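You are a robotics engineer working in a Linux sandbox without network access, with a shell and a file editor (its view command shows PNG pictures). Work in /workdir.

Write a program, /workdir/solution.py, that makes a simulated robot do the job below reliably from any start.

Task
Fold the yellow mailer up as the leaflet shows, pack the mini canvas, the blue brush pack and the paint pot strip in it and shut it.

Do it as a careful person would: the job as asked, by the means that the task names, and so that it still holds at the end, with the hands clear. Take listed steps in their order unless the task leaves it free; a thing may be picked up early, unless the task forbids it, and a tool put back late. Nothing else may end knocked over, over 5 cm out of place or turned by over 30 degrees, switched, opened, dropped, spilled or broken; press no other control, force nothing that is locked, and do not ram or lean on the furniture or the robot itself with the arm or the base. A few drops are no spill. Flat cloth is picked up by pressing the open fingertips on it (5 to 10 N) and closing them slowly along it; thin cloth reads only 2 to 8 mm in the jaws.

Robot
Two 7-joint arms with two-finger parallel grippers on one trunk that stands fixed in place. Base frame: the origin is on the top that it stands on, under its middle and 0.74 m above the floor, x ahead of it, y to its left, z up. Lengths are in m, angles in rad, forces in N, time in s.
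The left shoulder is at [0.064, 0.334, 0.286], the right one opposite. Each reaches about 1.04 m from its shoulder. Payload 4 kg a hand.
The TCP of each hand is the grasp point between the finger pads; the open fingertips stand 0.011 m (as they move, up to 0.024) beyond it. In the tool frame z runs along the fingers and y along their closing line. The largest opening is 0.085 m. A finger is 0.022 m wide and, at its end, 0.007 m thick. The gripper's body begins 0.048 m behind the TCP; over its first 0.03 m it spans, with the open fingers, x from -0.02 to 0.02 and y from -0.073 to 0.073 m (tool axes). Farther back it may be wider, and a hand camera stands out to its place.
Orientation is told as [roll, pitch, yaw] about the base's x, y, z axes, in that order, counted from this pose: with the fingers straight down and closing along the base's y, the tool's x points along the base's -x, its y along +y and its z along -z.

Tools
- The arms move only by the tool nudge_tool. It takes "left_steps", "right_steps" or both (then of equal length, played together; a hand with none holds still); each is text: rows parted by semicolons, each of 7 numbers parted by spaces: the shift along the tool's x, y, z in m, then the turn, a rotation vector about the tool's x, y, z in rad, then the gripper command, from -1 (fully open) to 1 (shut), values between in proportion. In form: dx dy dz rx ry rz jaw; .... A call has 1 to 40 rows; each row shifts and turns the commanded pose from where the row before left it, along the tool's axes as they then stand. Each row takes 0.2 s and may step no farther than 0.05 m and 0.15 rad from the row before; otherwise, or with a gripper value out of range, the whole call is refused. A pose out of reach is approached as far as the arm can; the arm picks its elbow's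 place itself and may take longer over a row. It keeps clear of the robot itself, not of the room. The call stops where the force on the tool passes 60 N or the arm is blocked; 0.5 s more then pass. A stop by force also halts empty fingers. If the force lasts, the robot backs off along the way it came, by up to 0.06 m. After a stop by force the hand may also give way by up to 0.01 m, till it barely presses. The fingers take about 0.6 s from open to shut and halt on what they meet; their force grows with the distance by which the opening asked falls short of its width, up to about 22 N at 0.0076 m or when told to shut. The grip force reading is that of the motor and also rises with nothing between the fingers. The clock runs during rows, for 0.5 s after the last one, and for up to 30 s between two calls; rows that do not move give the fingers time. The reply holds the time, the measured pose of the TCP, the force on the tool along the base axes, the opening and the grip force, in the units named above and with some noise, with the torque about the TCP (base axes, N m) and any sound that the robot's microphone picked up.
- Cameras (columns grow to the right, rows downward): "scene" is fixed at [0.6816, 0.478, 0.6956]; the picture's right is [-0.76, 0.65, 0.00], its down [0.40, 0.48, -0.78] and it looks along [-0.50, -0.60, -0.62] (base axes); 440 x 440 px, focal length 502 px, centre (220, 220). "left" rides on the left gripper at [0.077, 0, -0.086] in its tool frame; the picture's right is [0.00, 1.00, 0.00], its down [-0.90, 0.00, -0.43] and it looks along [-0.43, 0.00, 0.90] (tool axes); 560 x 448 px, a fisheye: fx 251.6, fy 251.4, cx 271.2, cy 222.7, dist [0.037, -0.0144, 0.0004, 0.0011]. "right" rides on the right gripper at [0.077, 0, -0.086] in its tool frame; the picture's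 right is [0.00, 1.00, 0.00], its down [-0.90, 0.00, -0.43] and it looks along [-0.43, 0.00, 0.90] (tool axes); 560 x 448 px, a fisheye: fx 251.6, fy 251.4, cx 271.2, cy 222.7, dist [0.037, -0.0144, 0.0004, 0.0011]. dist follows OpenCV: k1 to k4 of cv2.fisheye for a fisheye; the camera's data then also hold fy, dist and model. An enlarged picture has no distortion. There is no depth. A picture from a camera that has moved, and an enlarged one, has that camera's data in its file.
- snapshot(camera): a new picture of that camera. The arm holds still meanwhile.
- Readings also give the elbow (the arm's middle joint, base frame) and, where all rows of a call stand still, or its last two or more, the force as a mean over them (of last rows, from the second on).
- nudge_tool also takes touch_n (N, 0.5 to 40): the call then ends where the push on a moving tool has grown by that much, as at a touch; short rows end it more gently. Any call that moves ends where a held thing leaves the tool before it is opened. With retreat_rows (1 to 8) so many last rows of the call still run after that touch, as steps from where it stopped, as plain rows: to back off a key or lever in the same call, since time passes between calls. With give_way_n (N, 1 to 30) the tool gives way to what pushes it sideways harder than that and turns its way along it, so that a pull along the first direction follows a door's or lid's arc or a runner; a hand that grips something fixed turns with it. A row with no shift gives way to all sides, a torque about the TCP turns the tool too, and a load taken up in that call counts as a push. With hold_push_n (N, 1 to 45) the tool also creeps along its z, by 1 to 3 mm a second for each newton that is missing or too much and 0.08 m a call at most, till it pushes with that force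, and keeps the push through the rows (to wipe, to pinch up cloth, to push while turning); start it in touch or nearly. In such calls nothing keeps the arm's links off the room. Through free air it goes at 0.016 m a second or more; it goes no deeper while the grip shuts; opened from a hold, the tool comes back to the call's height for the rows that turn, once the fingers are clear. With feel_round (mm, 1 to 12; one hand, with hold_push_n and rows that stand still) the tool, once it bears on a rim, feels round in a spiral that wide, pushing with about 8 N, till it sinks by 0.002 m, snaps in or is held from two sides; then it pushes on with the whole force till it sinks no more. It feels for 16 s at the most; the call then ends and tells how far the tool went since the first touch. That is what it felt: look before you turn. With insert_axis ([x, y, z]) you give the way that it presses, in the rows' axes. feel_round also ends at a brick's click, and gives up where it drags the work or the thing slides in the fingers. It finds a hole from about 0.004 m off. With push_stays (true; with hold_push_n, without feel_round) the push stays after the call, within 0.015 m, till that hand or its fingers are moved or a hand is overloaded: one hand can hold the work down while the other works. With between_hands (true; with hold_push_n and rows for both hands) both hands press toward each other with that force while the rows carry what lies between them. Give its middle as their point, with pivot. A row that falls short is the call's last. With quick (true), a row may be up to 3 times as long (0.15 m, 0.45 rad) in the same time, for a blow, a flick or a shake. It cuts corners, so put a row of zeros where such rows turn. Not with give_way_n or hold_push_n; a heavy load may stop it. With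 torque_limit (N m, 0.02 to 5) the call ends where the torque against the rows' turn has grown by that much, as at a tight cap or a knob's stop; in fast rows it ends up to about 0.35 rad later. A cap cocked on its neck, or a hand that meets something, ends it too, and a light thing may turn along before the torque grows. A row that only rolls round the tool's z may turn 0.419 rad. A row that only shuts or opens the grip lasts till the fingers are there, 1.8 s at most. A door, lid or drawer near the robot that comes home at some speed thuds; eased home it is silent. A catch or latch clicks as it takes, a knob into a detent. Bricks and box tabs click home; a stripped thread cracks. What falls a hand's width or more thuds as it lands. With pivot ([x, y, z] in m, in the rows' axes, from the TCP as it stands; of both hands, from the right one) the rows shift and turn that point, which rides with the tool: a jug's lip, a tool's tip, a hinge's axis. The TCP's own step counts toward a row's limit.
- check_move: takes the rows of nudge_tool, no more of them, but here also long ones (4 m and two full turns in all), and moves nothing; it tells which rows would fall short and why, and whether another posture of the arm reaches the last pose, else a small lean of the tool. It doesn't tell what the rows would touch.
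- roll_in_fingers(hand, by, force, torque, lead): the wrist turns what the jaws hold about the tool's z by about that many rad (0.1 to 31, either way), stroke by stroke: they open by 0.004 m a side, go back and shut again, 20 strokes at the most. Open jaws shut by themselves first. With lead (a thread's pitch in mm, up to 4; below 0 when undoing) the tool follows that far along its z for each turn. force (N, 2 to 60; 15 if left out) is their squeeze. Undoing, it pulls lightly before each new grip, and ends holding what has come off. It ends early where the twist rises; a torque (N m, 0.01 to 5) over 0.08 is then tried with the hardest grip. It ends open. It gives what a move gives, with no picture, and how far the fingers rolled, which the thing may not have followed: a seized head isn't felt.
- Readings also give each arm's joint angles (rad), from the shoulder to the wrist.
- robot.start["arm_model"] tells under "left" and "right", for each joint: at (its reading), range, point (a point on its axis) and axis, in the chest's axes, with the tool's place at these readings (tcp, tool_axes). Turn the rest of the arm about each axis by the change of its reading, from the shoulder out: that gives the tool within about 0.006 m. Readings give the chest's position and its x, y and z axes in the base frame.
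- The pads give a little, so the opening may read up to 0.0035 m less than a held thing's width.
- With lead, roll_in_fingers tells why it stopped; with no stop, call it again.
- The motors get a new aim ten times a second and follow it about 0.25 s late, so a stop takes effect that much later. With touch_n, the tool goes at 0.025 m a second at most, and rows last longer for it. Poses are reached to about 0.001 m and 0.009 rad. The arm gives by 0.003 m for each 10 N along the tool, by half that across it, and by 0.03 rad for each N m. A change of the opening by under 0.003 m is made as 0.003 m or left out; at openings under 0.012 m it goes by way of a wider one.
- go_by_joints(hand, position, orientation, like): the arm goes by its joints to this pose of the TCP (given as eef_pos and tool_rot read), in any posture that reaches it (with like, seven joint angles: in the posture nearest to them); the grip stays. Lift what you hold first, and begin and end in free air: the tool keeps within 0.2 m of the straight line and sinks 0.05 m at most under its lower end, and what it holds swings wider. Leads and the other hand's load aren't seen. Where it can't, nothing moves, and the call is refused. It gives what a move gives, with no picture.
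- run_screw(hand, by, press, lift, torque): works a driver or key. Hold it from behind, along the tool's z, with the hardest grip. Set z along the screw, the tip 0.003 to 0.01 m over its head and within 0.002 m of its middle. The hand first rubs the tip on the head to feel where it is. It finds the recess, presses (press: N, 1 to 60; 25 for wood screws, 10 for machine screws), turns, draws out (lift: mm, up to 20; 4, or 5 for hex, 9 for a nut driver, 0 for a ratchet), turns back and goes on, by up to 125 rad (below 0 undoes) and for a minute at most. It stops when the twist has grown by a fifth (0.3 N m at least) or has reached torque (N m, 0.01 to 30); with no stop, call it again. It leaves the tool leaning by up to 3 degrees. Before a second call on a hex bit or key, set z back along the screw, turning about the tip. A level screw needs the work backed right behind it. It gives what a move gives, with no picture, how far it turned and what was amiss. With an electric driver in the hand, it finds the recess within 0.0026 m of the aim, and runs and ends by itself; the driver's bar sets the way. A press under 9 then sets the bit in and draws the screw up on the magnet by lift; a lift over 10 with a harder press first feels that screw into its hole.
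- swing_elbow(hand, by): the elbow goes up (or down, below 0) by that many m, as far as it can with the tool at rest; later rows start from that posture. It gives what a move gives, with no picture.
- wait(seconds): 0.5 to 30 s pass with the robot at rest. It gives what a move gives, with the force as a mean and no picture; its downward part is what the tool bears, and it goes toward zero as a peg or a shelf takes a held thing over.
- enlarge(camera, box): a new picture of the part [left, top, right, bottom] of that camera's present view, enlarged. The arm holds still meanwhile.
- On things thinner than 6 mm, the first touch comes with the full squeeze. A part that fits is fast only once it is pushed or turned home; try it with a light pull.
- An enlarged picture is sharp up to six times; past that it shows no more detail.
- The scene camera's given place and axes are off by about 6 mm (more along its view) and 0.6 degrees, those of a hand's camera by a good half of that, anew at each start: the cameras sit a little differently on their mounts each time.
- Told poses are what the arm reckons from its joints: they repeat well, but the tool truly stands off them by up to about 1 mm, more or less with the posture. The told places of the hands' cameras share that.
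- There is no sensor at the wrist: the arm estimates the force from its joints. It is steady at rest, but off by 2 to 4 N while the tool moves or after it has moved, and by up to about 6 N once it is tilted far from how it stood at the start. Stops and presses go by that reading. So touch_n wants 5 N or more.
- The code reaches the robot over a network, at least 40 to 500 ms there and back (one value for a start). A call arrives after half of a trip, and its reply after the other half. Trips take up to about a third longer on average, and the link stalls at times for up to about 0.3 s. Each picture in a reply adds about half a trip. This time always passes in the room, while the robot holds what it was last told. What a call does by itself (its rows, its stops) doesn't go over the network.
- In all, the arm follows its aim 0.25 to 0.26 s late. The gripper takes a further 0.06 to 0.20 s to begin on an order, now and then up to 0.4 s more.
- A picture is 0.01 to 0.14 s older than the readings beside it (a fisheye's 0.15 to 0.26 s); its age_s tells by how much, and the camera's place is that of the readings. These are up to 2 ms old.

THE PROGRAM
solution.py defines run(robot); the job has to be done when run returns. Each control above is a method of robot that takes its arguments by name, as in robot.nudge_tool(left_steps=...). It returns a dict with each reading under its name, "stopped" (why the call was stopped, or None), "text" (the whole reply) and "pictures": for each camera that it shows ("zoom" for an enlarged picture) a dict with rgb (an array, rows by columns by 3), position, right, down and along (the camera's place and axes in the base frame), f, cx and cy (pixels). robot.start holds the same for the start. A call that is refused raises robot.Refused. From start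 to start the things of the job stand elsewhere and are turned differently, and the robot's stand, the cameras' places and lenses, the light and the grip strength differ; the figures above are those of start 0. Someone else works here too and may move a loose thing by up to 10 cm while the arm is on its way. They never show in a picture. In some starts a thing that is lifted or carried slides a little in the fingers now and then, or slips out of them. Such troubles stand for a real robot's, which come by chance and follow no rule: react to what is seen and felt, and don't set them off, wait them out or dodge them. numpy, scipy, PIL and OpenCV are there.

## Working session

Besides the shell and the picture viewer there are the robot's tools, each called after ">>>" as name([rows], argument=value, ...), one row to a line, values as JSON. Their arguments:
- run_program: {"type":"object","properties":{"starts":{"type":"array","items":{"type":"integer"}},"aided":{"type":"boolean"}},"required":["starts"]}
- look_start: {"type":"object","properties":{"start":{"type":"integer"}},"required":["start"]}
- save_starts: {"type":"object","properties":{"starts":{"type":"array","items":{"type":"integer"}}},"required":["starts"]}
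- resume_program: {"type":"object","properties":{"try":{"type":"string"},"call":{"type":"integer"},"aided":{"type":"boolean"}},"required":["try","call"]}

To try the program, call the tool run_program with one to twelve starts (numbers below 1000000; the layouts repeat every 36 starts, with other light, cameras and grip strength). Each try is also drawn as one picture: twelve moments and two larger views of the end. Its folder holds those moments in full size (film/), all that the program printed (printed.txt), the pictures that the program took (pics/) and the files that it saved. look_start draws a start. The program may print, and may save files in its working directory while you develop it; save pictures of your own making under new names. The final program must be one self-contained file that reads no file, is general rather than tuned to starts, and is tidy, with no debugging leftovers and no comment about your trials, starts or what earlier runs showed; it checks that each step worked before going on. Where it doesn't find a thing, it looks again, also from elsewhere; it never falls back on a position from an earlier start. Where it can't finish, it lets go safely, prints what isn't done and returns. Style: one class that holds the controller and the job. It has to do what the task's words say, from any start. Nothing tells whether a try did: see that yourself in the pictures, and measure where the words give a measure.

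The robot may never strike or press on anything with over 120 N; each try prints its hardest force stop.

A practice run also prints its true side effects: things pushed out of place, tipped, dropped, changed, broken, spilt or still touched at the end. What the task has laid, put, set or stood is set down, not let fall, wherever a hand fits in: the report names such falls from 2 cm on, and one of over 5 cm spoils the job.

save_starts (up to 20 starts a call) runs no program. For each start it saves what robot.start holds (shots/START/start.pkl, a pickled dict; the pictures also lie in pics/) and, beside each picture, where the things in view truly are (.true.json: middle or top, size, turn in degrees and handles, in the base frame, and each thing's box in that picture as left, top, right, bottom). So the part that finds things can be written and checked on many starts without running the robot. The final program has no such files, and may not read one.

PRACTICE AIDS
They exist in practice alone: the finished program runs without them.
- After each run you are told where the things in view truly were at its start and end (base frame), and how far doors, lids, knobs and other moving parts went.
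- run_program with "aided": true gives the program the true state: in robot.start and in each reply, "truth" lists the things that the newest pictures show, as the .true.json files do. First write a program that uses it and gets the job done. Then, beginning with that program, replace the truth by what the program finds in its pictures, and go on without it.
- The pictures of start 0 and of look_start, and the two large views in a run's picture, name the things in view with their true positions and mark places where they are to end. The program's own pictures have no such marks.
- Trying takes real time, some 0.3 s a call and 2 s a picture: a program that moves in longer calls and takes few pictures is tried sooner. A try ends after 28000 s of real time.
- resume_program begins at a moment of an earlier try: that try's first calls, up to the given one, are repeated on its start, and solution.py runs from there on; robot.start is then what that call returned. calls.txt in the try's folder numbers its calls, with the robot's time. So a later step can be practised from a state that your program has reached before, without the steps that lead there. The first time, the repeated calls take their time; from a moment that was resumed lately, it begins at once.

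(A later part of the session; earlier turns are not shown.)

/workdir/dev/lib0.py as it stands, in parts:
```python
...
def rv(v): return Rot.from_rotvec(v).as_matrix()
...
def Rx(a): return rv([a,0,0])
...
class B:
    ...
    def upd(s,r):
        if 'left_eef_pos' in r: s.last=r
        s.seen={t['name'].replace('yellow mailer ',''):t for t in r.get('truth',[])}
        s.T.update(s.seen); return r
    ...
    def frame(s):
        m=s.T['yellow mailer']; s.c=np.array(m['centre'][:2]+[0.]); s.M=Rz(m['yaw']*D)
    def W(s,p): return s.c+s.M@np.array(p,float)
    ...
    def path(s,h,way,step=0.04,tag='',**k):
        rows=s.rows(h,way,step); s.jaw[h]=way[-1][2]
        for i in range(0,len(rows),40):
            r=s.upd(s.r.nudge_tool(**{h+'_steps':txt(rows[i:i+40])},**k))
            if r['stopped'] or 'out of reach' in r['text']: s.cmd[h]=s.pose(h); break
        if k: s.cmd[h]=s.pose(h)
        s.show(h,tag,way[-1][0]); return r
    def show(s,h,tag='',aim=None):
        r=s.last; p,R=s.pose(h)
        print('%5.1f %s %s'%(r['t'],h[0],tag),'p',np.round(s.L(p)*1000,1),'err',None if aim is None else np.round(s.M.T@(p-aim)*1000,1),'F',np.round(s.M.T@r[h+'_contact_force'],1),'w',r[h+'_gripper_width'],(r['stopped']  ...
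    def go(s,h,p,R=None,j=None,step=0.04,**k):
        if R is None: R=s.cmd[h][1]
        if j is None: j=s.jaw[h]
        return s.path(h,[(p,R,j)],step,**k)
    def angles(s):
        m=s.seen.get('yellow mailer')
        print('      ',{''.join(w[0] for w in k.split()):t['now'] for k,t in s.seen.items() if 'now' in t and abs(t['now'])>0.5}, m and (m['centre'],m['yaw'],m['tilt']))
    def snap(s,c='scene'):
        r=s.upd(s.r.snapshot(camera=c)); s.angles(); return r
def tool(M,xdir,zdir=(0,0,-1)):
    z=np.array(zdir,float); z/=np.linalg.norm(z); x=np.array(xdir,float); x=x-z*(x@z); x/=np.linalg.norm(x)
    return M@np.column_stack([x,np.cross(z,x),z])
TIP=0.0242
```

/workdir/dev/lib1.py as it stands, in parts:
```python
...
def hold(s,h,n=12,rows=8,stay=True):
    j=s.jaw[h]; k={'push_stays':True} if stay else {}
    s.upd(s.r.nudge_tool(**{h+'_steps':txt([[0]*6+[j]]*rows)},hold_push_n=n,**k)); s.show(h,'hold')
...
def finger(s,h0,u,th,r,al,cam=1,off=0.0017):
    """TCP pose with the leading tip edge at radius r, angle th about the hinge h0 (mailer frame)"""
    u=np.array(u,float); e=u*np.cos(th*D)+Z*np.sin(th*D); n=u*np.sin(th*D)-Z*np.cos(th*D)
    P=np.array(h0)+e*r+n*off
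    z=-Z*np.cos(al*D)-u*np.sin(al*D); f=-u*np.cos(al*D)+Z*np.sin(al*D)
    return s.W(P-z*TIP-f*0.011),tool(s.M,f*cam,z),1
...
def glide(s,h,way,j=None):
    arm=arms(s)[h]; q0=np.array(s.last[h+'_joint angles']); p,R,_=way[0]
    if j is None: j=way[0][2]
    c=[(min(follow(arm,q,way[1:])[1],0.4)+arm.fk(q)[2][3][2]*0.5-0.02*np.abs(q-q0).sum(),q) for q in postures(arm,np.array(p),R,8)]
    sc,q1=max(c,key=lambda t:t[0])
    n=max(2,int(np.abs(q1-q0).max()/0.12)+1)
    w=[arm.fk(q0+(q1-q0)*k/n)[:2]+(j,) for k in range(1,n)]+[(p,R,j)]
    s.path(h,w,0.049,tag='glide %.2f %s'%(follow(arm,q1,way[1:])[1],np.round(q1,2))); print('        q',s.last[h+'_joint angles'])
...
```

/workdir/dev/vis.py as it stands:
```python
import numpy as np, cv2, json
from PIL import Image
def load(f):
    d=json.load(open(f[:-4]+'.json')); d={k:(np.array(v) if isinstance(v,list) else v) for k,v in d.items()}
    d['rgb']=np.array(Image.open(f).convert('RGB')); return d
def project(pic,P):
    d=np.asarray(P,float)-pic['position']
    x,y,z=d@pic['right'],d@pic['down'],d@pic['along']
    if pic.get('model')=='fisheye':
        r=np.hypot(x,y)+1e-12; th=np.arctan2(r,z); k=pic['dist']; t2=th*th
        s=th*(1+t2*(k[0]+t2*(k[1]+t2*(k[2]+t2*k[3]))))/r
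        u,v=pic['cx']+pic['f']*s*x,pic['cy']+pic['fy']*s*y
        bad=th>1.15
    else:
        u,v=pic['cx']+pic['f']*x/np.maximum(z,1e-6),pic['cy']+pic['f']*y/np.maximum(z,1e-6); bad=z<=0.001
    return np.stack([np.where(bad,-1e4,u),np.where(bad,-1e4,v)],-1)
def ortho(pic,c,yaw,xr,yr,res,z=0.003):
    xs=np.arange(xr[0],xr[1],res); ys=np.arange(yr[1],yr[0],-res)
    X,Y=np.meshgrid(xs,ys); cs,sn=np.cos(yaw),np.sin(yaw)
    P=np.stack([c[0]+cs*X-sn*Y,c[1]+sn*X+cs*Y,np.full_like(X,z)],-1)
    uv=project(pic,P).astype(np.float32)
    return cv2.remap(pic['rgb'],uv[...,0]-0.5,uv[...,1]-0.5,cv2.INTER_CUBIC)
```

View /tmp/m0.png

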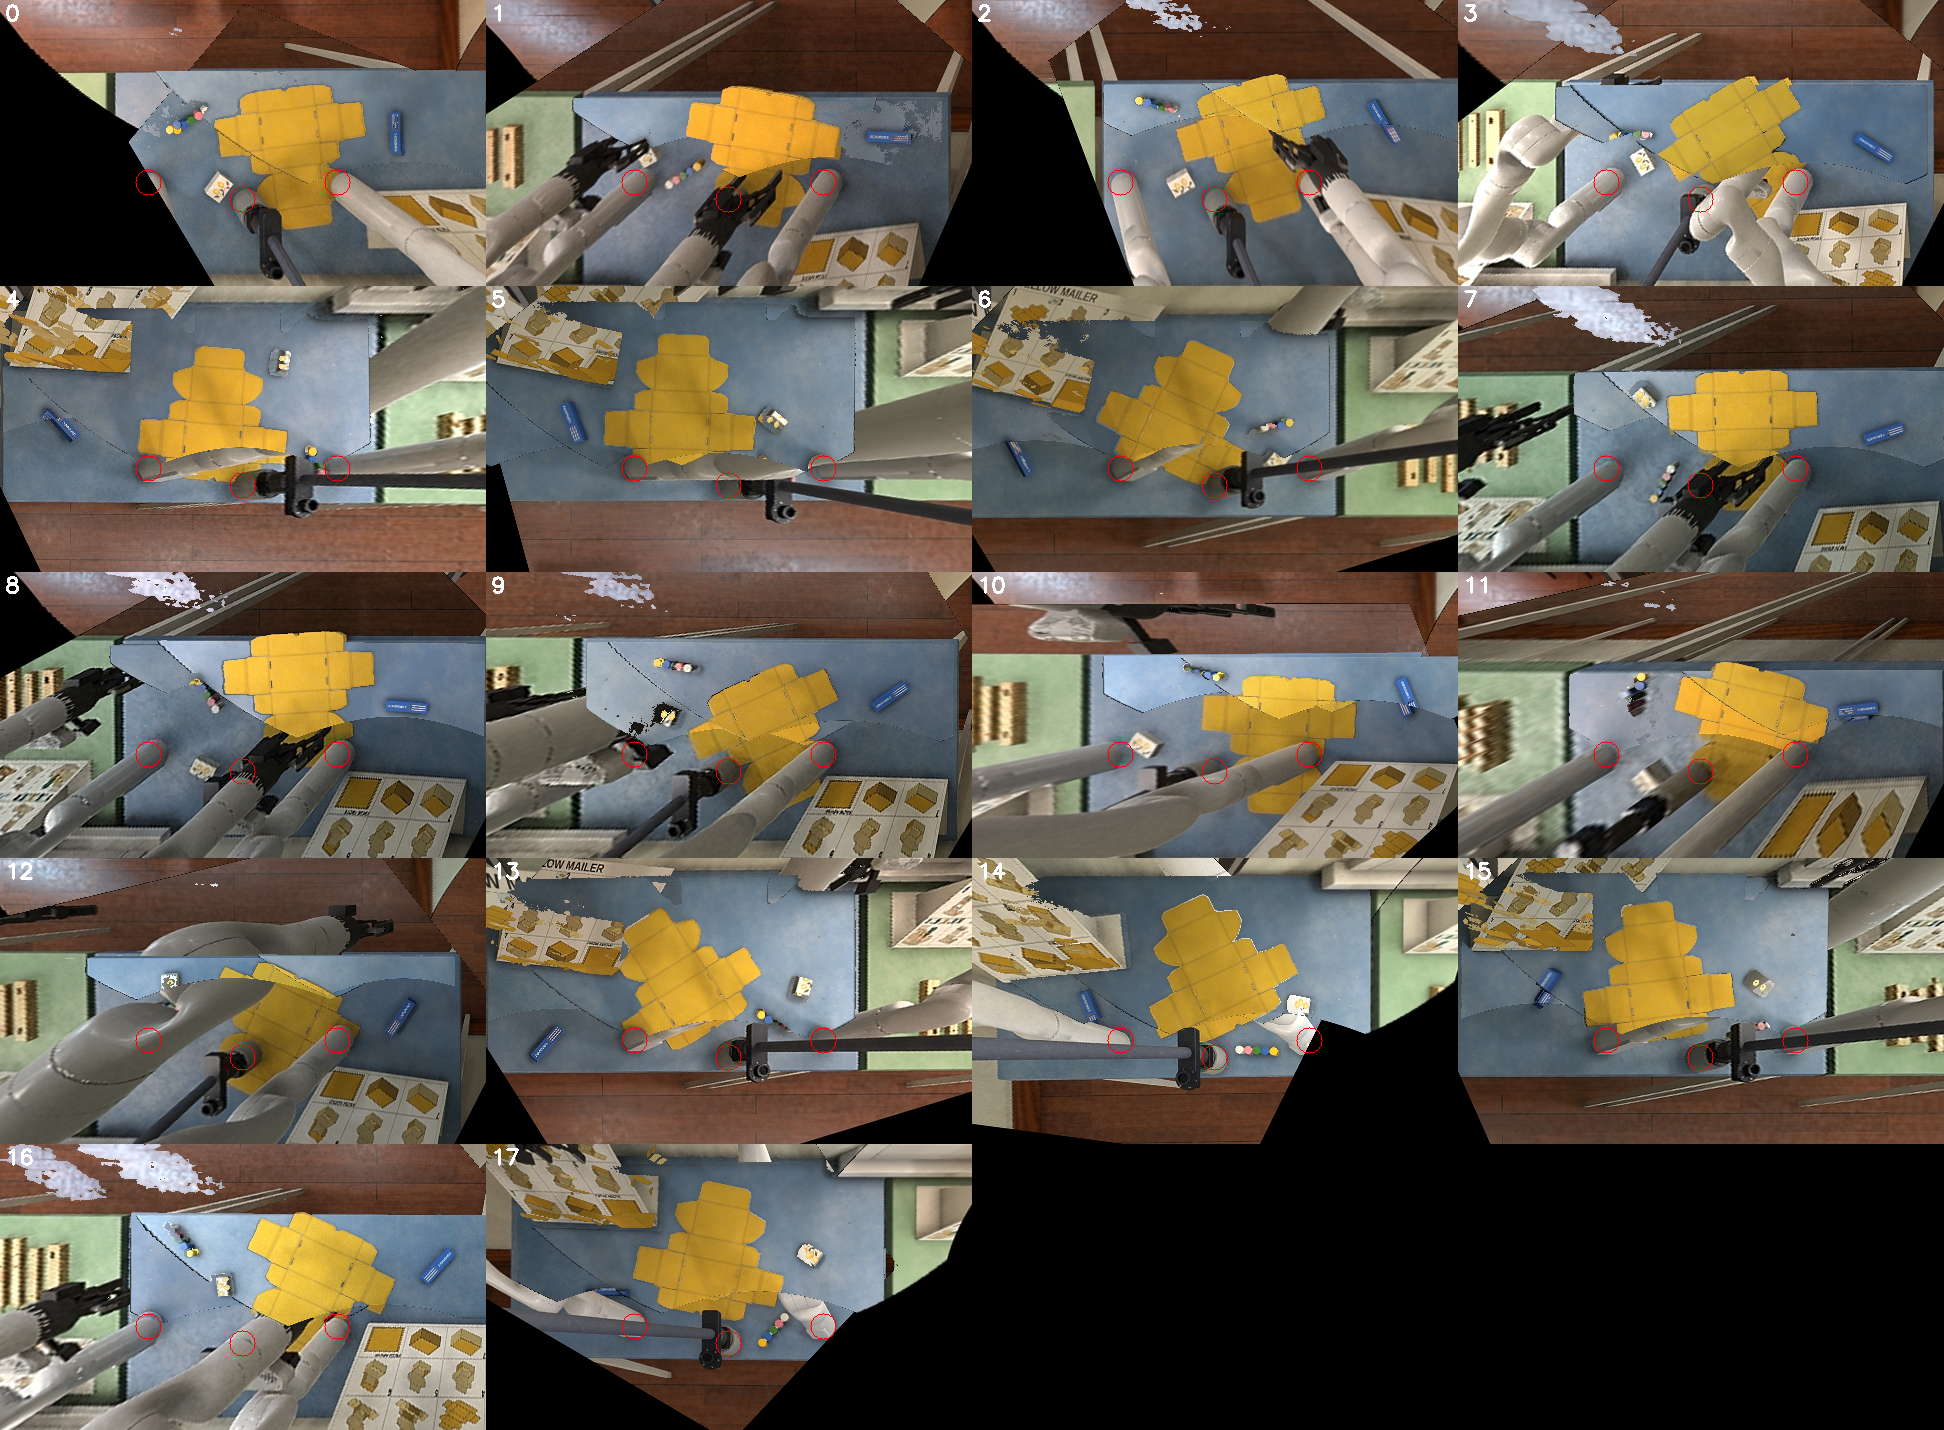

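View /workdir/runs/015_start25/film.png

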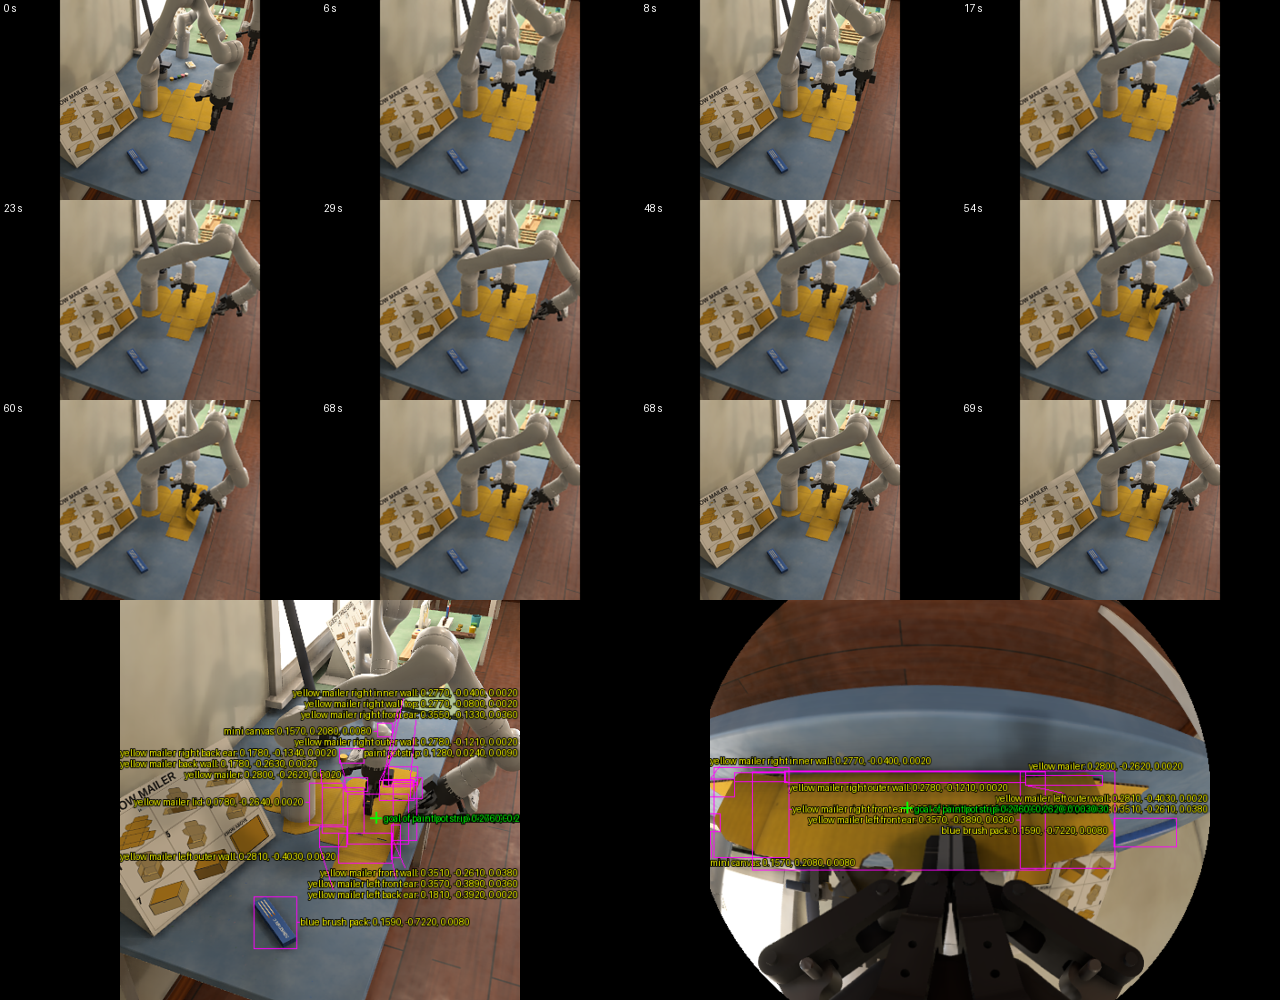

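```bash
cd /workdir; python3 - <<'E'
import json,glob
for s in range(36):
    T={}
    for f in glob.glob(f'shots/{s}/pics/*.true.json'):
        for t in json.load(open(f))['things']: T[t['name']]=t
    o=''
    for n in ('yellow mailer','mini canvas','paint pot strip','blue brush pack'):
        t=T.get(n); o+=' | %5d %5d %4d'%(t['centre'][0]*1000,t['centre'][1]*1000,t['yaw']) if t else ' |      -         '
    print('%2d'%s,o,[ (n,t['centre'][:2],t['yaw']) for n,t in T.items() if not n.startswith(('yellow','mini','paint','blue'))])
E
```

```text
 0  |   253  -160   97 |    65   102  143 |   295   196  -57 |   238  -532 -179 []
 1  |   242  -121   80 |   170   305 -151 |    98   169  122 |   229  -551   88 []
 2  |   272  -117  106 |    79   137  119 |   340   204 -103 |   281  -580   30 []
 3  |   242   -97  121 |   134   215 -150 |   236   230  -94 |   189  -602   57 []
 4  |   157   109  -95 |   431  -129   -9 |    70  -230  178 |   212   650 -137 [('leaflet', [0.5, 0.615], -93.0)]
 5  |   192   169  -92 |   230  -153 -129 |    42  -153 -147 |   221   527   21 [('leaflet', [0.474, 0.593], -101.0)]
 6  |   179   148 -115 |    85  -186  -38 |   210  -187  110 |    95   701 -152 [('leaflet', [0.394, 0.645], -103.0)]
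 7  |   265  -140   92 |   324   194 -138 |    41   128  -30 |   186  -630  108 []
 8  |   345  -198   94 |    12   147   63 |   278   128 -149 |   234  -572   86 []
 9  |   200  -123  115 |   199   202   70 |   369   169 -100 |   268  -564  125 []
10  |   194  -247   87 |   101   191   57 |   351    39   76 |   266  -667   23 []
11  |   224  -177   76 |     4   137   43 |   282   199  174 |   220  -547  -84 []
12  |   160  -142   64 |   262   252    4 |   171   253  -93 |   138  -543  -34 []
13  |   205   135  -58 |   241  -249  165 |   122  -157 -125 |    41   644  139 [('leaflet', [0.403, 0.598], -96.0)]
14  |   240   -33  -65 |   186  -299   80 |    27  -161   86 |   170   425   23 []
15  |   202   144  -83 |   257  -200 -127 |    96  -164  -74 |   241   530  -34 [('leaflet', [0.47, 0.588], -91.0)]
16  |   281  -274   65 |   209    64    8 |   365   200   38 |   273  -678  -42 []
17  |   233    75 -102 |   311  -285 -124 |    40  -167  -41 |   171   428  -88 [('leaflet', [0.5, 0.453], -92.0)]
18  |   214  -144  100 |    14   200  -51 |   281   182  167 |   266  -554  155 []
19  |   353  -167   97 |    88    72  -94 |   355   215  149 |   246  -636 -137 []
20  |   211  -254  107 |   254    13  117 |   298   125   19 |   214  -649   41 []
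21  |   143   145  -83 |   242  -201  -85 |    27  -145  134 |    37   636   31 [('leaflet', [0.411, 0.619], -100.0)]
22  |   264  -244  106 |   351    11   66 |   117    90 -129 |   271  -658   -1 []
23  |   194  -174   79 |   354   122  -86 |   393   258   90 |   311  -560 -169 []
24  |   192   -88   67 |    -3   204 -159 |   248   214  128 |   301  -429 -155 []
25  |   285  -259   93 |   157   208  128 |   128    24   48 |   159  -722  -36 []
26  |   278   -69  122 |    43   182  -39 |   354   302   -9 |   330  -426   91 []
27  |   209   120   95 |    74   568   98 |   359   361   23 |   292  -261   76 []
28  |   201  -134  112 |    40   184  -48 |   246   224   78 |   148  -562 -132 []
29  |   283   -69  115 |    16   223   10 |   172   319   88 |   155  -568 -159 []
30  |   201  -171   71 |    60   161 -119 |   294   168  -70 |   324  -505   75 []
31  |   127  -155   85 |   131   158 -170 |   258   148  -35 |   304  -531  -13 []
32  |   160  -150  122 |   118   229   98 |   315   161 -165 |   232  -545   25 []
33  |   163  -169  -88 |   348  -404  148 |    70  -551  -44 |   215   231  123 [('leaflet', [0.435, 0.295], -86.0)]
34  |   298  -131   67 |   297   240  157 |    75   154    6 |   213  -508  101 []
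35  |   236  -227   60 |   339   202 -130 |   252    35 -154 |   225  -562   56 []
```

```bash
cd /workdir; python3 - <<'E'
import sys,pickle; sys.path.insert(0,'dev')
from vis import *
import glob
for f in sorted(glob.glob('runs/004_start5/pics/002_left.png')):
    p=load(f)
    T={t['name']:t for t in json.load(open('shots/5/pics/000_scene.true.json'))['things']}
    m=T['yellow mailer']; print(m)
    o=ortho(p,m['centre'],np.radians(m['yaw']),(-0.28,0.28),(-0.16,0.35),0.0006)
    Image.fromarray(o).save('/tmp/m.png')
E
```

```text
{'name': 'yellow mailer', 'centre': [0.192, 0.169, 0.002], 'size': [0.206, 0.128, 0.003], 'yaw': -92.0, 'tilt': 0, 'foot_top_z': [0.0, 0.003], 'box': [207, 185, 261, 235]}
```

View /tmp/m.png

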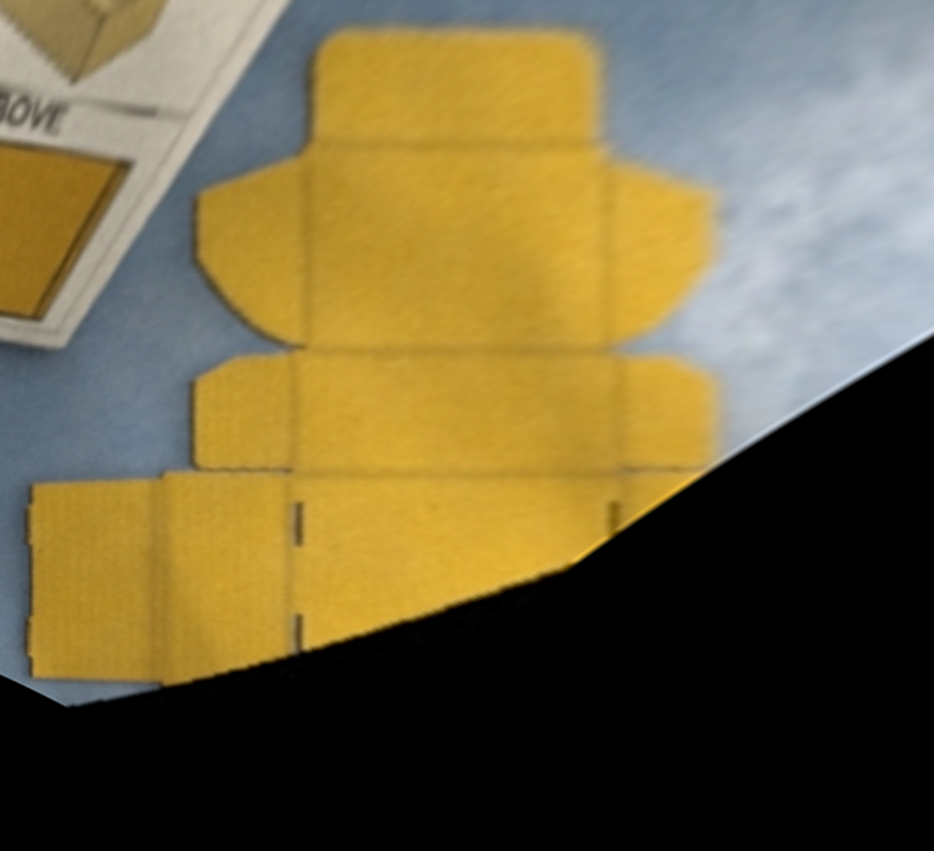

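```bash
cd /workdir; cat >> dev/lib1.py <<'E'
def push(s,h0,u,L,th,e,al=0,cam=-1,pre=0.0,side=0):
    """finger's face on the flap's edge (or tip on its face), tip e beyond the edge"""
    u=np.array(u,float); d=u*np.cos(th*D)+Z*np.sin(th*D); n=u*np.sin(th*D)-Z*np.cos(th*D)
    z=-Z*np.cos(al*D)-u*np.sin(al*D); f=-u*np.cos(al*D)+Z*np.sin(al*D)
    P=np.array(h0)+d*L+n*0.0015+(z*e if th+al<90 else -d*e)+f*pre
    Q=rv(f*side*D); z=Q@z
    return s.W(P-z*TIP-f*0.011),tool(s.M,f*cam,z),1
B.push=push
E
cat dev/lib0.py dev/kin.py dev/lib1.py > solution.py; cat >> solution.py <<'E'
def run(robot):
    b=B(robot); b.frame(); W=b.W; M=b.M
    b.go('right',[0.45,-0.5,0.3],j=1)
    if abs(b.T['yellow mailer']['yaw']-93)<2:
        R=tool(M,[0,1,0])
        b.glide('left',[(W([0.04,0.035,0.15]),R,-1),(W([0.04,0.035,0.015]),R,-1)])
        b.go('left',W([0.04,0.035,0.02])); b.hold('left',20)
        b.snap(); b.frame()
        h0=[-0.05,-0.0635,0.0015]; u=[0,-1,0]; L=0.0755
        p,R,_=b.finger(h0,u,-8,L+0.02,45,-1)
        way=[(p+[0,0,0.12],R,1),(p,R,1),b.finger(h0,u,-6,L-0.004,45,-1),b.finger(h0,u,10,L-0.006,45,-1)]
        b.glide('right',way+[b.finger(h0,u,150,0.06,40,-1)])
        b.path('right',way,tag='under'); b.angles()
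        lo=15
        for top,dw in ((100,0),(100,5),(100,15),(100,30),(100,60),(142,0),(142,5),(142,20)):
            b.path('right',[b.finger(h0,u,a,0.062,40,-1) for a in list(range(lo,top,15))+[top]],tag=str(top)); b.angles()
            while dw>0: b.upd(robot.wait(seconds=min(dw,30))); dw-=30
            lo=top-65
            b.path('right',[b.finger(h0,u,a,0.062,40,-1) for a in list(range(top,lo,-15))+[lo]],tag='back %d'%lo); b.angles()
        b.snap()
        return
    b.go('left',[0.45,0.3,0.3],j=1)
    R=tool(M,[0,-1,0])
    b.glide('right',[(W([-0.045,0.0,0.15]),R,-1),(W([-0.045,0.0,0.015]),R,-1)])
    b.go('right',W([-0.045,0.0,0.02])); b.hold('right',20)
    b.snap(); b.frame()
    h0=[0.0997,0.095,0.0015]; u=[1,0,0]; L=0.0603
    p,R,_=b.push(h0,u,L,0,0.001,pre=-0.008)
    arc=[b.push(h0,u,L,a,np.interp(a,[0,30,70],[0.001,0.001,0.012]),al=np.interp(a,[50,110],[0,30]),pre=np.interp(a,[0,50,70],[0.002,0.002,0])) for a in range(0,181,10)]
    way=[(p+[0,0,0.1],R,1),(p+[0,0,0.01],R,1)]
    b.glide('left',way+arc)
    b.path('left',way); b.go('left',p,step=0.004,tag='down')
    b.path('left',arc[:1],step=0.003,tag='pre'); b.angles()
    b.path('left',arc[1:3],step=0.006,tag='20'); b.angles()
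    b.path('left',arc[3:7],step=0.012,tag='60'); b.angles()
    b.path('left',arc[7:15],tag='140'); b.angles()
    for k in (15,16,17,18):
        b.path('left',arc[k:k+1],tag=str(k*10)); b.angles()
        if abs(b.last['left_contact_force'][2])>12: break
    b.upd(robot.wait(seconds=3))
    b.path('left',arc[k-1:6:-1],tag='back'); b.angles()
    p,R=b.cmd['left']; b.go('left',p+[0,0,0.08]); b.snap()
    R=tool(M,[0,-1,0])
    way=[(W([0.10,0.108,0.12]),R,0),(W([0.10,0.108,0.052]),R,0)]
    def ear(a,lean):
        Q=Rx(a*D); g=np.array([0.0997,0.0635,0.0015])+Q@np.array([0,0.0445,0.040])
        z=Rx(lean*D)@[0,0,-1]
        return W(g-z*0.012),tool(M,[0,-1,0],z),1
    arc=[ear(a,a*0.3) for a in range(0,91,10)]
    b.glide('left',way+arc); b.path('left',way); b.go('left',arc[0][0],j=1); b.upd(robot.wait(seconds=1)); b.show('left'); b.snap()
    for k in (2,4,6,8):
        b.path('left',arc[k-1:k+1],tag=str(k*10)); b.angles()
    b.path('left',arc[9:],tag='90'); b.snap(); b.snap('left')
E
```

```text
(no output)
```

>>> run_program(starts=[25,34], aided=true)

```text
start 25: the program ran to its end; ended at 197 s after 32 calls; force stops 0; side effects: kit box is still touched; picture: runs/016_start25/film.png
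truly, at the start (base frame, m): yellow mailer middle [0.285, -0.259, 0.002], turned 93.0 degrees; mini canvas middle [0.157, 0.208, 0.008], turned 128.0 degrees; yellow mailer inside top [0.281, -0.259, 0.003], turned 93.0 degrees; blue brush pack middle [0.159, -0.722, 0.008], turned -36.0 degrees; paint pot strip middle [0.128, 0.024, 0.009], turned 48.0 degrees; yellow mailer left inner wall middle [0.297, -0.48, 0.002], turned to 0.0 degrees (shut 90.0, open 0.0); yellow mailer left front ear middle [0.392, -0.382, 0.002], turned to -0.0 degrees (shut 90.0, open 0.0); yellow mailer left wall top middle [0.294, -0.44, 0.002], turned to 0.0 degrees (shut 90.0, open 0.0); yellow mailer right front ear middle [0.378, -0.124, 0.002], turned to -0.0 degrees (shut 90.0, open 0.0); yellow mailer left outer wall middle [0.292, -0.399, 0.002], turned to -0.0 degrees (shut 90.0, open 0.0); yellow mailer front wall middle [0.386, -0.253, 0.002], turned to 0.0 degrees (shut 90.0, open 0.0); yellow mailer right wall top middle [0.275, -0.077, 0.002], turned to 0.0 degrees (shut 90.0, open 0.0); yellow mailer right inner wall middle [0.273, -0.037, 0.002], turned to 0.0 degrees (shut 90.0, open 0.0); yellow mailer right outer wall middle [0.277, -0.118, 0.002], turned to -0.0 degrees (shut 90.0, open 0.0); yellow mailer left back ear middle [0.192, -0.393, 0.002], turned to 0.0 degrees (shut 90.0, open 0.0)
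truly, at the end (base frame, m): yellow mailer middle [0.282, -0.262, 0.002], turned 92.0 degrees; mini canvas middle [0.157, 0.208, 0.008], turned 128.0 degrees; yellow mailer inside top [0.278, -0.262, 0.003], turned 92.0 degrees; blue brush pack middle [0.159, -0.722, 0.008], turned -36.0 degrees; paint pot strip middle [0.128, 0.024, 0.009], turned 48.0 degrees; yellow mailer front wall middle [0.352, -0.26, 0.038], turned to 81.7 degrees (shut 90.0, open 0.0); yellow mailer back wall middle [0.181, -0.265, 0.002], turned to 0.0 degrees (shut 90.0, open 0.0); yellow mailer left front ear middle [0.356, -0.389, 0.037], turned to -0.9 degrees (shut 90.0, open 0.0); yellow mailer right outer wall middle [0.278, -0.121, 0.002], turned to 0.0 degrees (shut 90.0, open 0.0); yellow mailer right back ear middle [0.178, -0.136, 0.002], turned to 0.1 degrees (shut 90.0, open 0.0); yellow mailer right front ear middle [0.348, -0.131, 0.037], turned to -0.9 degrees (shut 90.0, open 0.0); yellow mailer right wall top middle [0.277, -0.08, 0.002], turned to -0.0 degrees (shut 90.0, open 0.0); yellow mailer left outer wall middle [0.286, -0.403, 0.002], turned to 0.0 degrees (shut 90.0, open 0.0); yellow mailer lid middle [0.081, -0.268, 0.002], turned to -0.0 degrees (shut 90.0, open 0.0); yellow mailer left back ear middle [0.186, -0.394, 0.002], turned to 0.0 degrees (shut 90.0, open 0.0); yellow mailer right inner wall middle [0.276, -0.04, 0.002], turned to -0.0 degrees (shut 90.0, open 0.0)
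truly, parts that move: yellow mailer left inner wall turns from 90 (shut) to 0 (open) degrees: 0 at the start, 0 to 0 on the way, 0 at the end; yellow mailer left front ear turns from 90 (shut) to 0 (open) degrees: -0 at the start, -5.3 to -0 on the way, -0.9 at the end; yellow mailer left wall top turns from 90 (shut) to 0 (open) degrees: 0 at the start, 0 to 0 on the way, -0 at the end; yellow mailer right front ear turns from 90 (shut) to 0 (open) degrees: -0 at the start, -5.3 to -0 on the way, -0.9 at the end; yellow mailer left outer wall turns from 90 (shut) to 0 (open) degrees: -0 at the start, -0 to -0 on the way, 0 at the end; yellow mailer front wall turns from 90 (shut) to 0 (open) degrees: 0 at the start, 0 to 137.4 on the way, 81.7 at the end; yellow mailer right wall top turns from 90 (shut) to 0 (open) degrees: 0 at the start, 0 to 0 on the way, -0 at the end; yellow mailer right inner wall turns from 90 (shut) to 0 (open) degrees: 0 at the start, 0 to 0 on the way, -0 at the end
.7} ([0.284, -0.259, 0.002], 93.0, 0)
 24.2 r 100 p [-49.5 -79.7  74.3] err [ 0.5 -1.3 -0. ] F [ 2.5 -4.8 -0.7] w 0.0  
       {'fw': 95.5} ([0.282, -0.261, 0.002], 92.0, 0)
 26.2 r back 35 p [ -49.8 -139.1   46.3] err [ 0.2  0.2 -0.8] F [ 1.1 -1.4  2.5] w 0.0  
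       {'fw': 47.0} ([0.282, -0.261, 0.002], 92.0, 0)
 28.2 r 100 p [-49.9 -79.3  74.6] err [ 0.1 -0.9  0.3] F [ 2.5 -4.2  2. ] w 0.0  
       {'fw': 95.8} ([0.282, -0.261, 0.002], 92.0, 0)
 36.1 r back 35 p [ -50.2 -139.4   46.8] err [-0.2 -0.1 -0.3] F [0.8 0.2 1.6] w 0.0  
       {'fw': 54.6} ([0.282, -0.261, 0.002], 92.0, 0)
 38.1 r 100 p [-49.8 -79.5  74.4] err [ 0.2 -1.1  0.1] F [ 3.5 -2.8  0.8] w 0.0  
       {'fw': 95.7} ([0.282, -0.261, 0.002], 92.0, 0)
 56.2 r back 35 p [ -50.  -139.5   46.7] err [ 0.  -0.2 -0.4] F [ 2.1 -0.8  0. ] w 0.0  
       {'fw': 55.5} ([0.282, -0.261, 0.002], 92.0, 0)
 58.2 r 100 p [-49.9 -78.9  74.7] err [ 0.1 -0.5  0.4] F [ 2.2 -3.8  1. ] w 0.0  
       {'fw': 96.0} ([0.282, -0.261, 0.002], 92.0, 0)
 91.0 r back 35 p [ -49.5 -139.4   47.3] err [ 0.5 -0.2  0.2] F [ 2.6 -0.6 -0.7] w 0.0  
       {'fw': 55.5} ([0.282, -0.261, 0.002], 92.0, 0)
 93.1 r 100 p [-50.4 -79.4  74.8] err [-0.4 -1.   0.5] F [ 2.9 -1.7 -1.5] w 0.0  
       {'fw': 95.8} ([0.282, -0.261, 0.002], 92.0, 0)
156.7 r back 35 p [ -50.2 -139.3   47.4] err [-0.2 -0.   0.3] F [1.3 1.1 0.5] w 0.0  
       {'fw': 55.5} ([0.282, -0.262, 0.002], 92.0, 0)
159.4 r 142 p [-49.5 -41.6  54.1] err [ 0.5 -1.9  1.6] F [ 2.8 -4.8  6.1] w 0.0  
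       {'fw': 137.0, 'lfe': -3.8, 'rfe': -3.8} ([0.282, -0.262, 0.002], 92.0, 0)
161.4 r back 77 p [ -49.6 -103.4   72.6] err [ 0.4 -0.4 -0.4] F [ 1.7 -0.7  0.3] w 0.0  
       {'fw': 73.7, 'lfe': -0.9, 'rfe': -0.9} ([0.282, -0.262, 0.002], 92.0, 0)
163.4 r 142 p [-49.8 -41.9  54.4] err [ 0.2 -2.2  1.9] F [ 1.2 -5.9  5.7] w 0.0  
       {'fw': 136.6, 'lfe': -3.2, 'rfe': -3.2} ([0.282, -0.262, 0.002], 92.0, 0)
171.3 r back 77 p [ -49.6 -103.7   73.1] err [ 0.4 -0.7  0.1] F [-0.3  0.   0. ] w 0.0  
       {'fw': 80.3, 'lfe': -0.9, 'rfe': -0.9} ([0.282, -0.262, 0.002], 92.0, 0)
173.3 r 142 p [-49.4 -41.7  54.1] err [ 0.6 -2.   1.6] F [ 3.5 -6.4  3.6] w 0.0  
       {'fw': 137.0, 'lfe': -3.6, 'rfe': -3.6} ([0.282, -0.262, 0.002], 92.0, 0)
196.3 r back 77 p [ -50.1 -103.7   72.6] err [-0.1 -0.6 -0.4] F [1.  0.5 1.7] w 0.0  
       {'fw': 81.7, 'lfe': -0.9, 'rfe': -0.9} ([0.282, -0.262, 0.002], 92.0, 0)
       {'fw': 81.7, 'lfe': -0.9, 'rfe': -0.9} ([0.282, -0.262, 0.002], 92.0, 0)

start 34: the program ran to its end; ended at 66 s after 34 calls; force stops 0; side effects: kit box is still touched; picture: runs/016_start34/film.png
truly, at the start (base frame, m): yellow mailer middle [0.298, -0.131, 0.002], turned 67.0 degrees; mini canvas middle [0.297, 0.24, 0.008], turned 157.0 degrees; yellow mailer inside top [0.294, -0.13, 0.003], turned 67.0 degrees; blue brush pack middle [0.213, -0.508, 0.008], turned 101.0 degrees; paint pot strip middle [0.075, 0.154, 0.009], turned 6.0 degrees; yellow mailer right inner wall middle [0.385, 0.073, 0.002], turned to 0.0 degrees (shut 90.0, open 0.0); yellow mailer right wall top middle [0.369, 0.036, 0.002], turned to 0.0 degrees (shut 90.0, open 0.0); yellow mailer right front ear middle [0.44, -0.052, 0.002], turned to -0.0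 degrees (shut 90.0, open 0.0); yellow mailer right outer wall middle [0.353, -0.002, 0.002], turned to -0.0 degrees (shut 90.0, open 0.0); yellow mailer right back ear middle [0.256, 0.027, 0.002], turned to 0.0 degrees (shut 90.0, open 0.0); yellow mailer left front ear middle [0.339, -0.289, 0.002], turned to -0.0 degrees (shut 90.0, open 0.0); yellow mailer front wall middle [0.391, -0.171, 0.002], turned to 0.0 degrees (shut 90.0, open 0.0); yellow mailer left wall top middle [0.227, -0.299, 0.002], turned to 0.0 degrees (shut 90.0, open 0.0); yellow mailer left inner wall middle [0.211, -0.336, 0.002], turned to 0.0 degrees (shut 90.0, open 0.0); yellow mailer left outer wall middle [0.243, -0.261, 0.002], turned to -0.0 degrees (shut 90.0, open 0.0); yellow mailer back wall middle [0.204, -0.091, 0.002], turned to -0.0 degrees (shut 90.0, open 0.0)
truly, at the end (base frame, m): yellow mailer middle [0.298, -0.131, 0.002], turned 67.0 degrees; mini canvas middle [0.297, 0.24, 0.008], turned 157.0 degrees; yellow mailer inside top [0.294, -0.13, 0.003], turned 67.0 degrees; blue brush pack middle [0.213, -0.508, 0.008], turned 101.0 degrees; paint pot strip middle [0.075, 0.154, 0.009], turned 6.0 degrees; yellow mailer right outer wall middle [0.353, -0.002, 0.002], turned to 0.0 degrees (shut 90.0, open 0.0); yellow mailer left outer wall middle [0.243, -0.261, 0.002], turned to 0.0 degrees (shut 90.0, open 0.0); yellow mailer right wall top middle [0.369, 0.036, 0.002], turned to -0.0 degrees (shut 90.0, open 0.0); yellow mailer right back ear middle [0.256, 0.027, 0.002], turned to 0.6 degrees (shut 90.0, open 0.0); yellow mailer front wall middle [0.391, -0.171, 0.002], turned to 0.0 degrees (shut 90.0, open 0.0); yellow mailer back wall middle [0.204, -0.092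, 0.002], turned to 0.0 degrees (shut 90.0, open 0.0); yellow mailer left front ear middle [0.34, -0.289, 0.002], turned to 0.0 degrees (shut 90.0, open 0.0); yellow mailer left back ear middle [0.155, -0.211, 0.002], turned to 0.0 degrees (shut 90.0, open 0.0); yellow mailer right front ear middle [0.44, -0.052, 0.002], turned to 0.0 degrees (shut 90.0, open 0.0); yellow mailer right inner wall middle [0.385, 0.073, 0.002], turned to -0.0 degrees (shut 90.0, open 0.0); yellow mailer left wall top middle [0.227, -0.299, 0.002], turned to -0.0 degrees (shut 90.0, open 0.0)
truly, parts that move: yellow mailer right inner wall turns from 90 (shut) to 0 (open) degrees: 0 at the start, 0 to 0 on the way, -0 at the end; yellow mailer right wall top turns from 90 (shut) to 0 (open) degrees: 0 at the start, 0 to 0 on the way, -0 at the end; yellow mailer right front ear turns from 90 (shut) to 0 (open) degrees: -0 at the start, -0 to -0 on the way, 0 at the end; yellow mailer right outer wall turns from 90 (shut) to 0 (open) degrees: -0 at the start, -0 to -0 on the way, 0 at the end; yellow mailer right back ear turns from 90 (shut) to 0 (open) degrees: 0 at the start, 0 to 0.6 on the way, 0.6 at the end; yellow mailer left front ear turns from 90 (shut) to 0 (open) degrees: -0 at the start, -0 to -0 on the way, 0 at the end; yellow mailer front wall turns from 90 (shut) to 0 (open) degrees: 0 at the start, 0 to 0 on the way, 0 at the end; yellow mailer left wall top turns from 90 (shut) to 0 (open) degrees: 0 at the start, 0 to 0 on the way, -0 at the end
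.8  24.3] err [ 0.9 -0.2  1.1] F [ 3.4 -0.7  2.2] w 0.0  
       {} ([0.298, -0.131, 0.002], 67.0, 0)
 33.3 l 20 p [165.9  94.7  44.2] err [-0.  -0.3  0.3] F [ 0.1 -0.7 -1.1] w 0.0  
       {'rbe': 0.6} ([0.298, -0.131, 0.002], 67.0, 0)
 34.8 l 60 p [142.5  94.8  67.7] err [ 0.1 -0.2  0.7] F [ 0.5 -1.3 -0.8] w 0.0  
       {'rbe': 0.6} ([0.298, -0.131, 0.002], 67.0, 0)
 37.2 l 140 p [85.2 95.4 49.3] err [-0.1  0.4  0.1] F [-0.1 -0.4 -2.2] w 0.0  
       {'rbe': 0.6} ([0.298, -0.131, 0.002], 67.0, 0)
 38.2 l 150 p [81.  94.9 42.6] err [ 0.7 -0.1  0.2] F [ 0.5 -0.8 -3.1] w 0.0  
       {'rbe': 0.6} ([0.298, -0.131, 0.002], 67.0, 0)
 39.2 l 160 p [76.6 94.9 35.4] err [ 0.2 -0.1  0.5] F [ 0.  -0.5 -2.5] w 0.0  
       {'rbe': 0.6} ([0.298, -0.131, 0.002], 67.0, 0)
 40.1 l 170 p [74.8 94.6 29.6] err [ 0.7 -0.4  2.8] F [ 0.4 -0.9  2.2] w 0.0  
       {'rbe': 0.6} ([0.298, -0.131, 0.002], 67.0, 0)
 41.0 l 180 p [74.8 94.8 29.1] err [ 1.8 -0.2 10.6] F [ 5.6  1.  24.4] w 0.0  
       {'rbe': 0.6} ([0.298, -0.131, 0.002], 67.0, 0)
 47.9 l back p [134.9  95.   68.7] err [ 0.2 -0.   0.9] F [ 0.7 -0.4 -0.9] w 0.0  
       {'rbe': 0.6} ([0.298, -0.131, 0.002], 67.0, 0)
 49.3 l  p [135.4  95.1 148. ] err [0.7 0.1 0.2] F [-1.7  0.2  0.2] w 0.0  
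       {'rbe': 0.6} ([0.298, -0.131, 0.002], 67.0, 0)
 54.6 l glide 0.43 [ 1.23  0.42  0.21  2.03 -0.13  0.7  -0.53] p [101.  108.  120.8] err [ 1.  -0.   0.8] F [-0.9 -1.2 -0.6] w 0.0423  
        q [1.012, 0.417, -0.073, 2.026, 0.049, 0.698, -0.71]
 56.0 l  p [100.9 108.5  52.5] err [0.9 0.5 0.5] F [ 0.1 -1.7 -0.1] w 0.0423  
 57.4 l  p [100.  107.5  54.3] err [ 0.3 -0.5  0.8] F [-0.1 -0.9 -0.6] w 0.0  
 59.2 l  p [100.1 107.7  54.2] err None F [-0.1 -0.9 -0.7] w 0.0  
       {'rbe': 0.6} ([0.298, -0.131, 0.002], 67.0, 0)
 60.8 l 20 p [100.5  90.1  66.4] err [ 0.8 -0.3  0.2] F [ 0.1 -0.5 -0.5] w 0.0  
       {'rbe': 0.6} ([0.298, -0.131, 0.002], 67.0, 0)
 62.1 l 40 p [99.9 69.5 72.9] err [0.2 0.1 0.4] F [-0.9 -1.6 -0.3] w 0.0  
       {'rbe': 0.6} ([0.298, -0.131, 0.002], 67.0, 0)
 63.3 l 60 p [100.7  47.   71.5] err [ 1.  -0.4  0. ] F [-0.8 -1.7 -0.6] w 0.0  
       {'rbe': 0.6} ([0.298, -0.131, 0.002], 67.0, 0)
 64.4 l 80 p [100.   26.5  64. ] err [ 0.3 -0.5  0.8] F [-0.4 -0.7 -0.4] w 0.0  
       {'rbe': 0.6} ([0.298, -0.131, 0.002], 67.0, 0)
 65.4 l 90 p [100.5  18.6  57.1] err [0.8 0.5 0.4] F [-1.  -1.   0.1] w 0.0  
       {'rbe': 0.6} ([0.298, -0.131, 0.002], 67.0, 0)
       {'rbe': 0.6} ([0.298, -0.131, 0.002], 67.0, 0)
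```

```bash
cd /workdir; head -14 runs/016_start34/printed.txt | cut -c1-170; python3 - <<'E'
import json,glob,numpy as np,collections
acc=collections.defaultdict(list)
for s in range(36):
    T={}
    for f in glob.glob(f'shots/{s}/pics/*.true.json'):
        for t in json.load(open(f))['things']: T[t['name']]=t
    m=T.get('yellow mailer')
    c=np.array(m['centre'][:2]); a=np.radians(m['yaw']); R=np.array([[np.cos(a),np.sin(a)],[-np.sin(a),np.cos(a)]])
    for n,t in T.items():
        if 'pivot' in t:
            k=n.replace('yellow mailer ','').replace('left ','').replace('right ','')
            acc[k].append(np.abs(np.r_[R@(np.array(t['pivot'][:2])-c),R@(np.array(t['centre'][:2])-c)]))
for k,v in acc.items(): print(k,len(v),np.round(np.mean(v,0)*1000,1))
E
```

```text
  1.5 r  p [-280.5 -284.2  299.6] err [-0.2 -0.1 -0.4] F [ 2.4  0.2 -0.7] w 0.0  
  3.8 l  p [457.1  28.3 300.2] err [ 0.9 -0.1  0.2] F [ 0.   0.2 -1.3] w 0.0  
 12.1 r glide 0.08 [ 1.48  0.24  1.03  2.31 -0.3   0.74 -0.64] p [-44.9   0.7 150.3] err [0.1 0.7 0.3] F [ 1.2 -2.2  0. ] w 0.0852  
        q [1.487, 0.241, 1.044, 2.302, -0.312, 0.745, -0.628]
 13.7 r  p [-45.8   0.4  20.3] err [-0.8  0.4  0.3] F [-0.8 -1.7 -1. ] w 0.0852  
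 16.0 r hold p [-45.1   0.3  13.3] err None F [-1.9 -0.4 20.1] w 0.0855  
       {} ([0.298, -0.131, 0.002], 67.0, 0)
 27.2 l glide 0.25 [ 0.67  0.37 -0.24  2.12  0.14  0.67 -2.18] p [178.9  95.  123.6] err [-0.1 -0.   0.4] F [ 0.7  0.9 -0.6] w 0.0  
        q [1.148, 0.363, 0.372, 2.131, -0.213, 0.682, -1.803]
 28.7 l  p [179.6  94.6  33.2] err [ 0.6 -0.4  0. ] F [ 0.9 -1.  -0.1] w 0.0  
 30.1 l down p [179.1  94.6  24.3] err [ 0.1 -0.4  1.1] F [ 0.4 -1.   1.4] w 0.0  
 31.7 l pre p [169.9  94.8  24.3] err [ 0.9 -0.2  1.1] F [ 3.4 -0.7  2.2] w 0.0  
       {} ([0.298, -0.131, 0.002], 67.0, 0)
 33.3 l 20 p [165.9  94.7  44.2] err [-0.  -0.3  0.3] F [ 0.1 -0.7 -1.1] w 0.0  
front wall 27 [  0.4  64.    0.5 101.2]
front ear 56 [ 99.9 102.1 129.  100.2]
inner wall 50 [185.1   0.8 222.1   0.8]
wall top 54 [178.3   0.7 181.9   0.7]
outer wall 56 [103.4   0.5 140.9   0.6]
back ear 36 [ 99.8 102.2 128.9 100.3]
back wall 19 [  0.4  64.1   0.5 101.9]
lid wing 21 [ 92.  199.9 120.2 201.8]
lid 10 [  0.8 138.9   0.9 201.5]
tuck flap 9 [  1.4 263.6   1.4 297.8]
```

```bash
cd /workdir; cut -c1-120 runs/016_start34/calls.txt | head -16; python3 - <<'E'
import pickle
d=pickle.load(open('shots/0/start.pkl','rb')); print(d['arm_model'])
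E
```

```text
1 1.5 s nudge_tool
2 3.8 s nudge_tool
3 12.1 s nudge_tool
4 13.7 s nudge_tool
5 16.0 s nudge_tool
6 16.3 s snapshot
7 25.5 s nudge_tool
8 27.2 s nudge_tool
9 28.7 s nudge_tool
10 30.1 s nudge_tool
11 31.7 s nudge_tool
12 33.3 s nudge_tool
13 34.8 s nudge_tool
14 37.2 s nudge_tool
15 38.2 s nudge_tool
16 39.2 s nudge_tool
{'left': {'at': [0.71768, 0.86307, 0.07103, 0.4866, -0.05568, 1.79245, 2.45707], 'range': [[-3.05433, 3.05433], [-2.19911, 2.19911], [-3.05433, 3.05433], [0.03491, 2.53073], [-3.05433, 3.05433], [-2.04204, 2.04204], [-3.05433, 3.05433]], 'point': [[0.06, 0.33, -0.1283], [0.0635, 0.334, 0.0], [0.1881, 0.2337, 0.1368], [0.3046, 0.1236, 0.2733], [0.4583, -0.0098, 0.3188], [0.5383, -0.0752, 0.3422], [0.5382, -0.0754, 0.1747]], 'axis': [[0.0, 0.0, -1.0], [0.6576, 0.7533, 0.0], [0.5724, -0.4997, 0.6502], [0.6212, 0.7818, 0.0539], [0.7562, -0.6161, 0.2203], [0.6317, 0.7752, -0.0003], [0.0002, -0.0005, -1.0]], 'slides': [False, False, False, False, False, False, False], 'tcp': [0.5382, -0.0755, 0.0327], 'tool_axes': [[-1.0, -0.0008, -0.0002], [-0.0008, 1.0, -0.0005], [0.0002, -0.0005, -1.0]]}, 'right': {'at': [-0.27803, 0.25185, 0.44785, 1.53327, -0.10961, 1.3809, -2.40786], 'range': [[-3.05433, 3.05433], [-2.19911, 2.19911], [-3.05433, 3.05433], [0.03491, 2.53073], [-3.05433, 3.05433], [-2.04204, 2.04204], [-3.05433, 3.05433]], 'point': [[0.06, -0.33, -0.1283], [0.0585, -0.3352, 0.0], [0.1072, -0.3557, 0.2038], [0.1618, -0.3653, 0.4068], [0.3179, -0.4977, 0.3669], [0.3952, -0.5672, 0.347], [0.3954, -0.5672, 0.1795]], 'axis': [[0.0, 0.0, 1.0], [0.2745, 0.9616, 0.0], [-0.2397, 0.0684, -0.9684], [0.6506, 0.7517, -0.1079], [-0.7291, 0.6581, 0.1881], [0.67, 0.7424, -0.0004], [-0.0002, 0.0007, 1.0]], 'slides': [False, False, False, False, False, False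, False], 'tcp': [0.3954, -0.5673, 0.0375], 'tool_axes': [[-1.0, 0.0004, -0.0002], [0.0004, 1.0, -0.0007], [0.0002, -0.0007, -1.0]]}}
```

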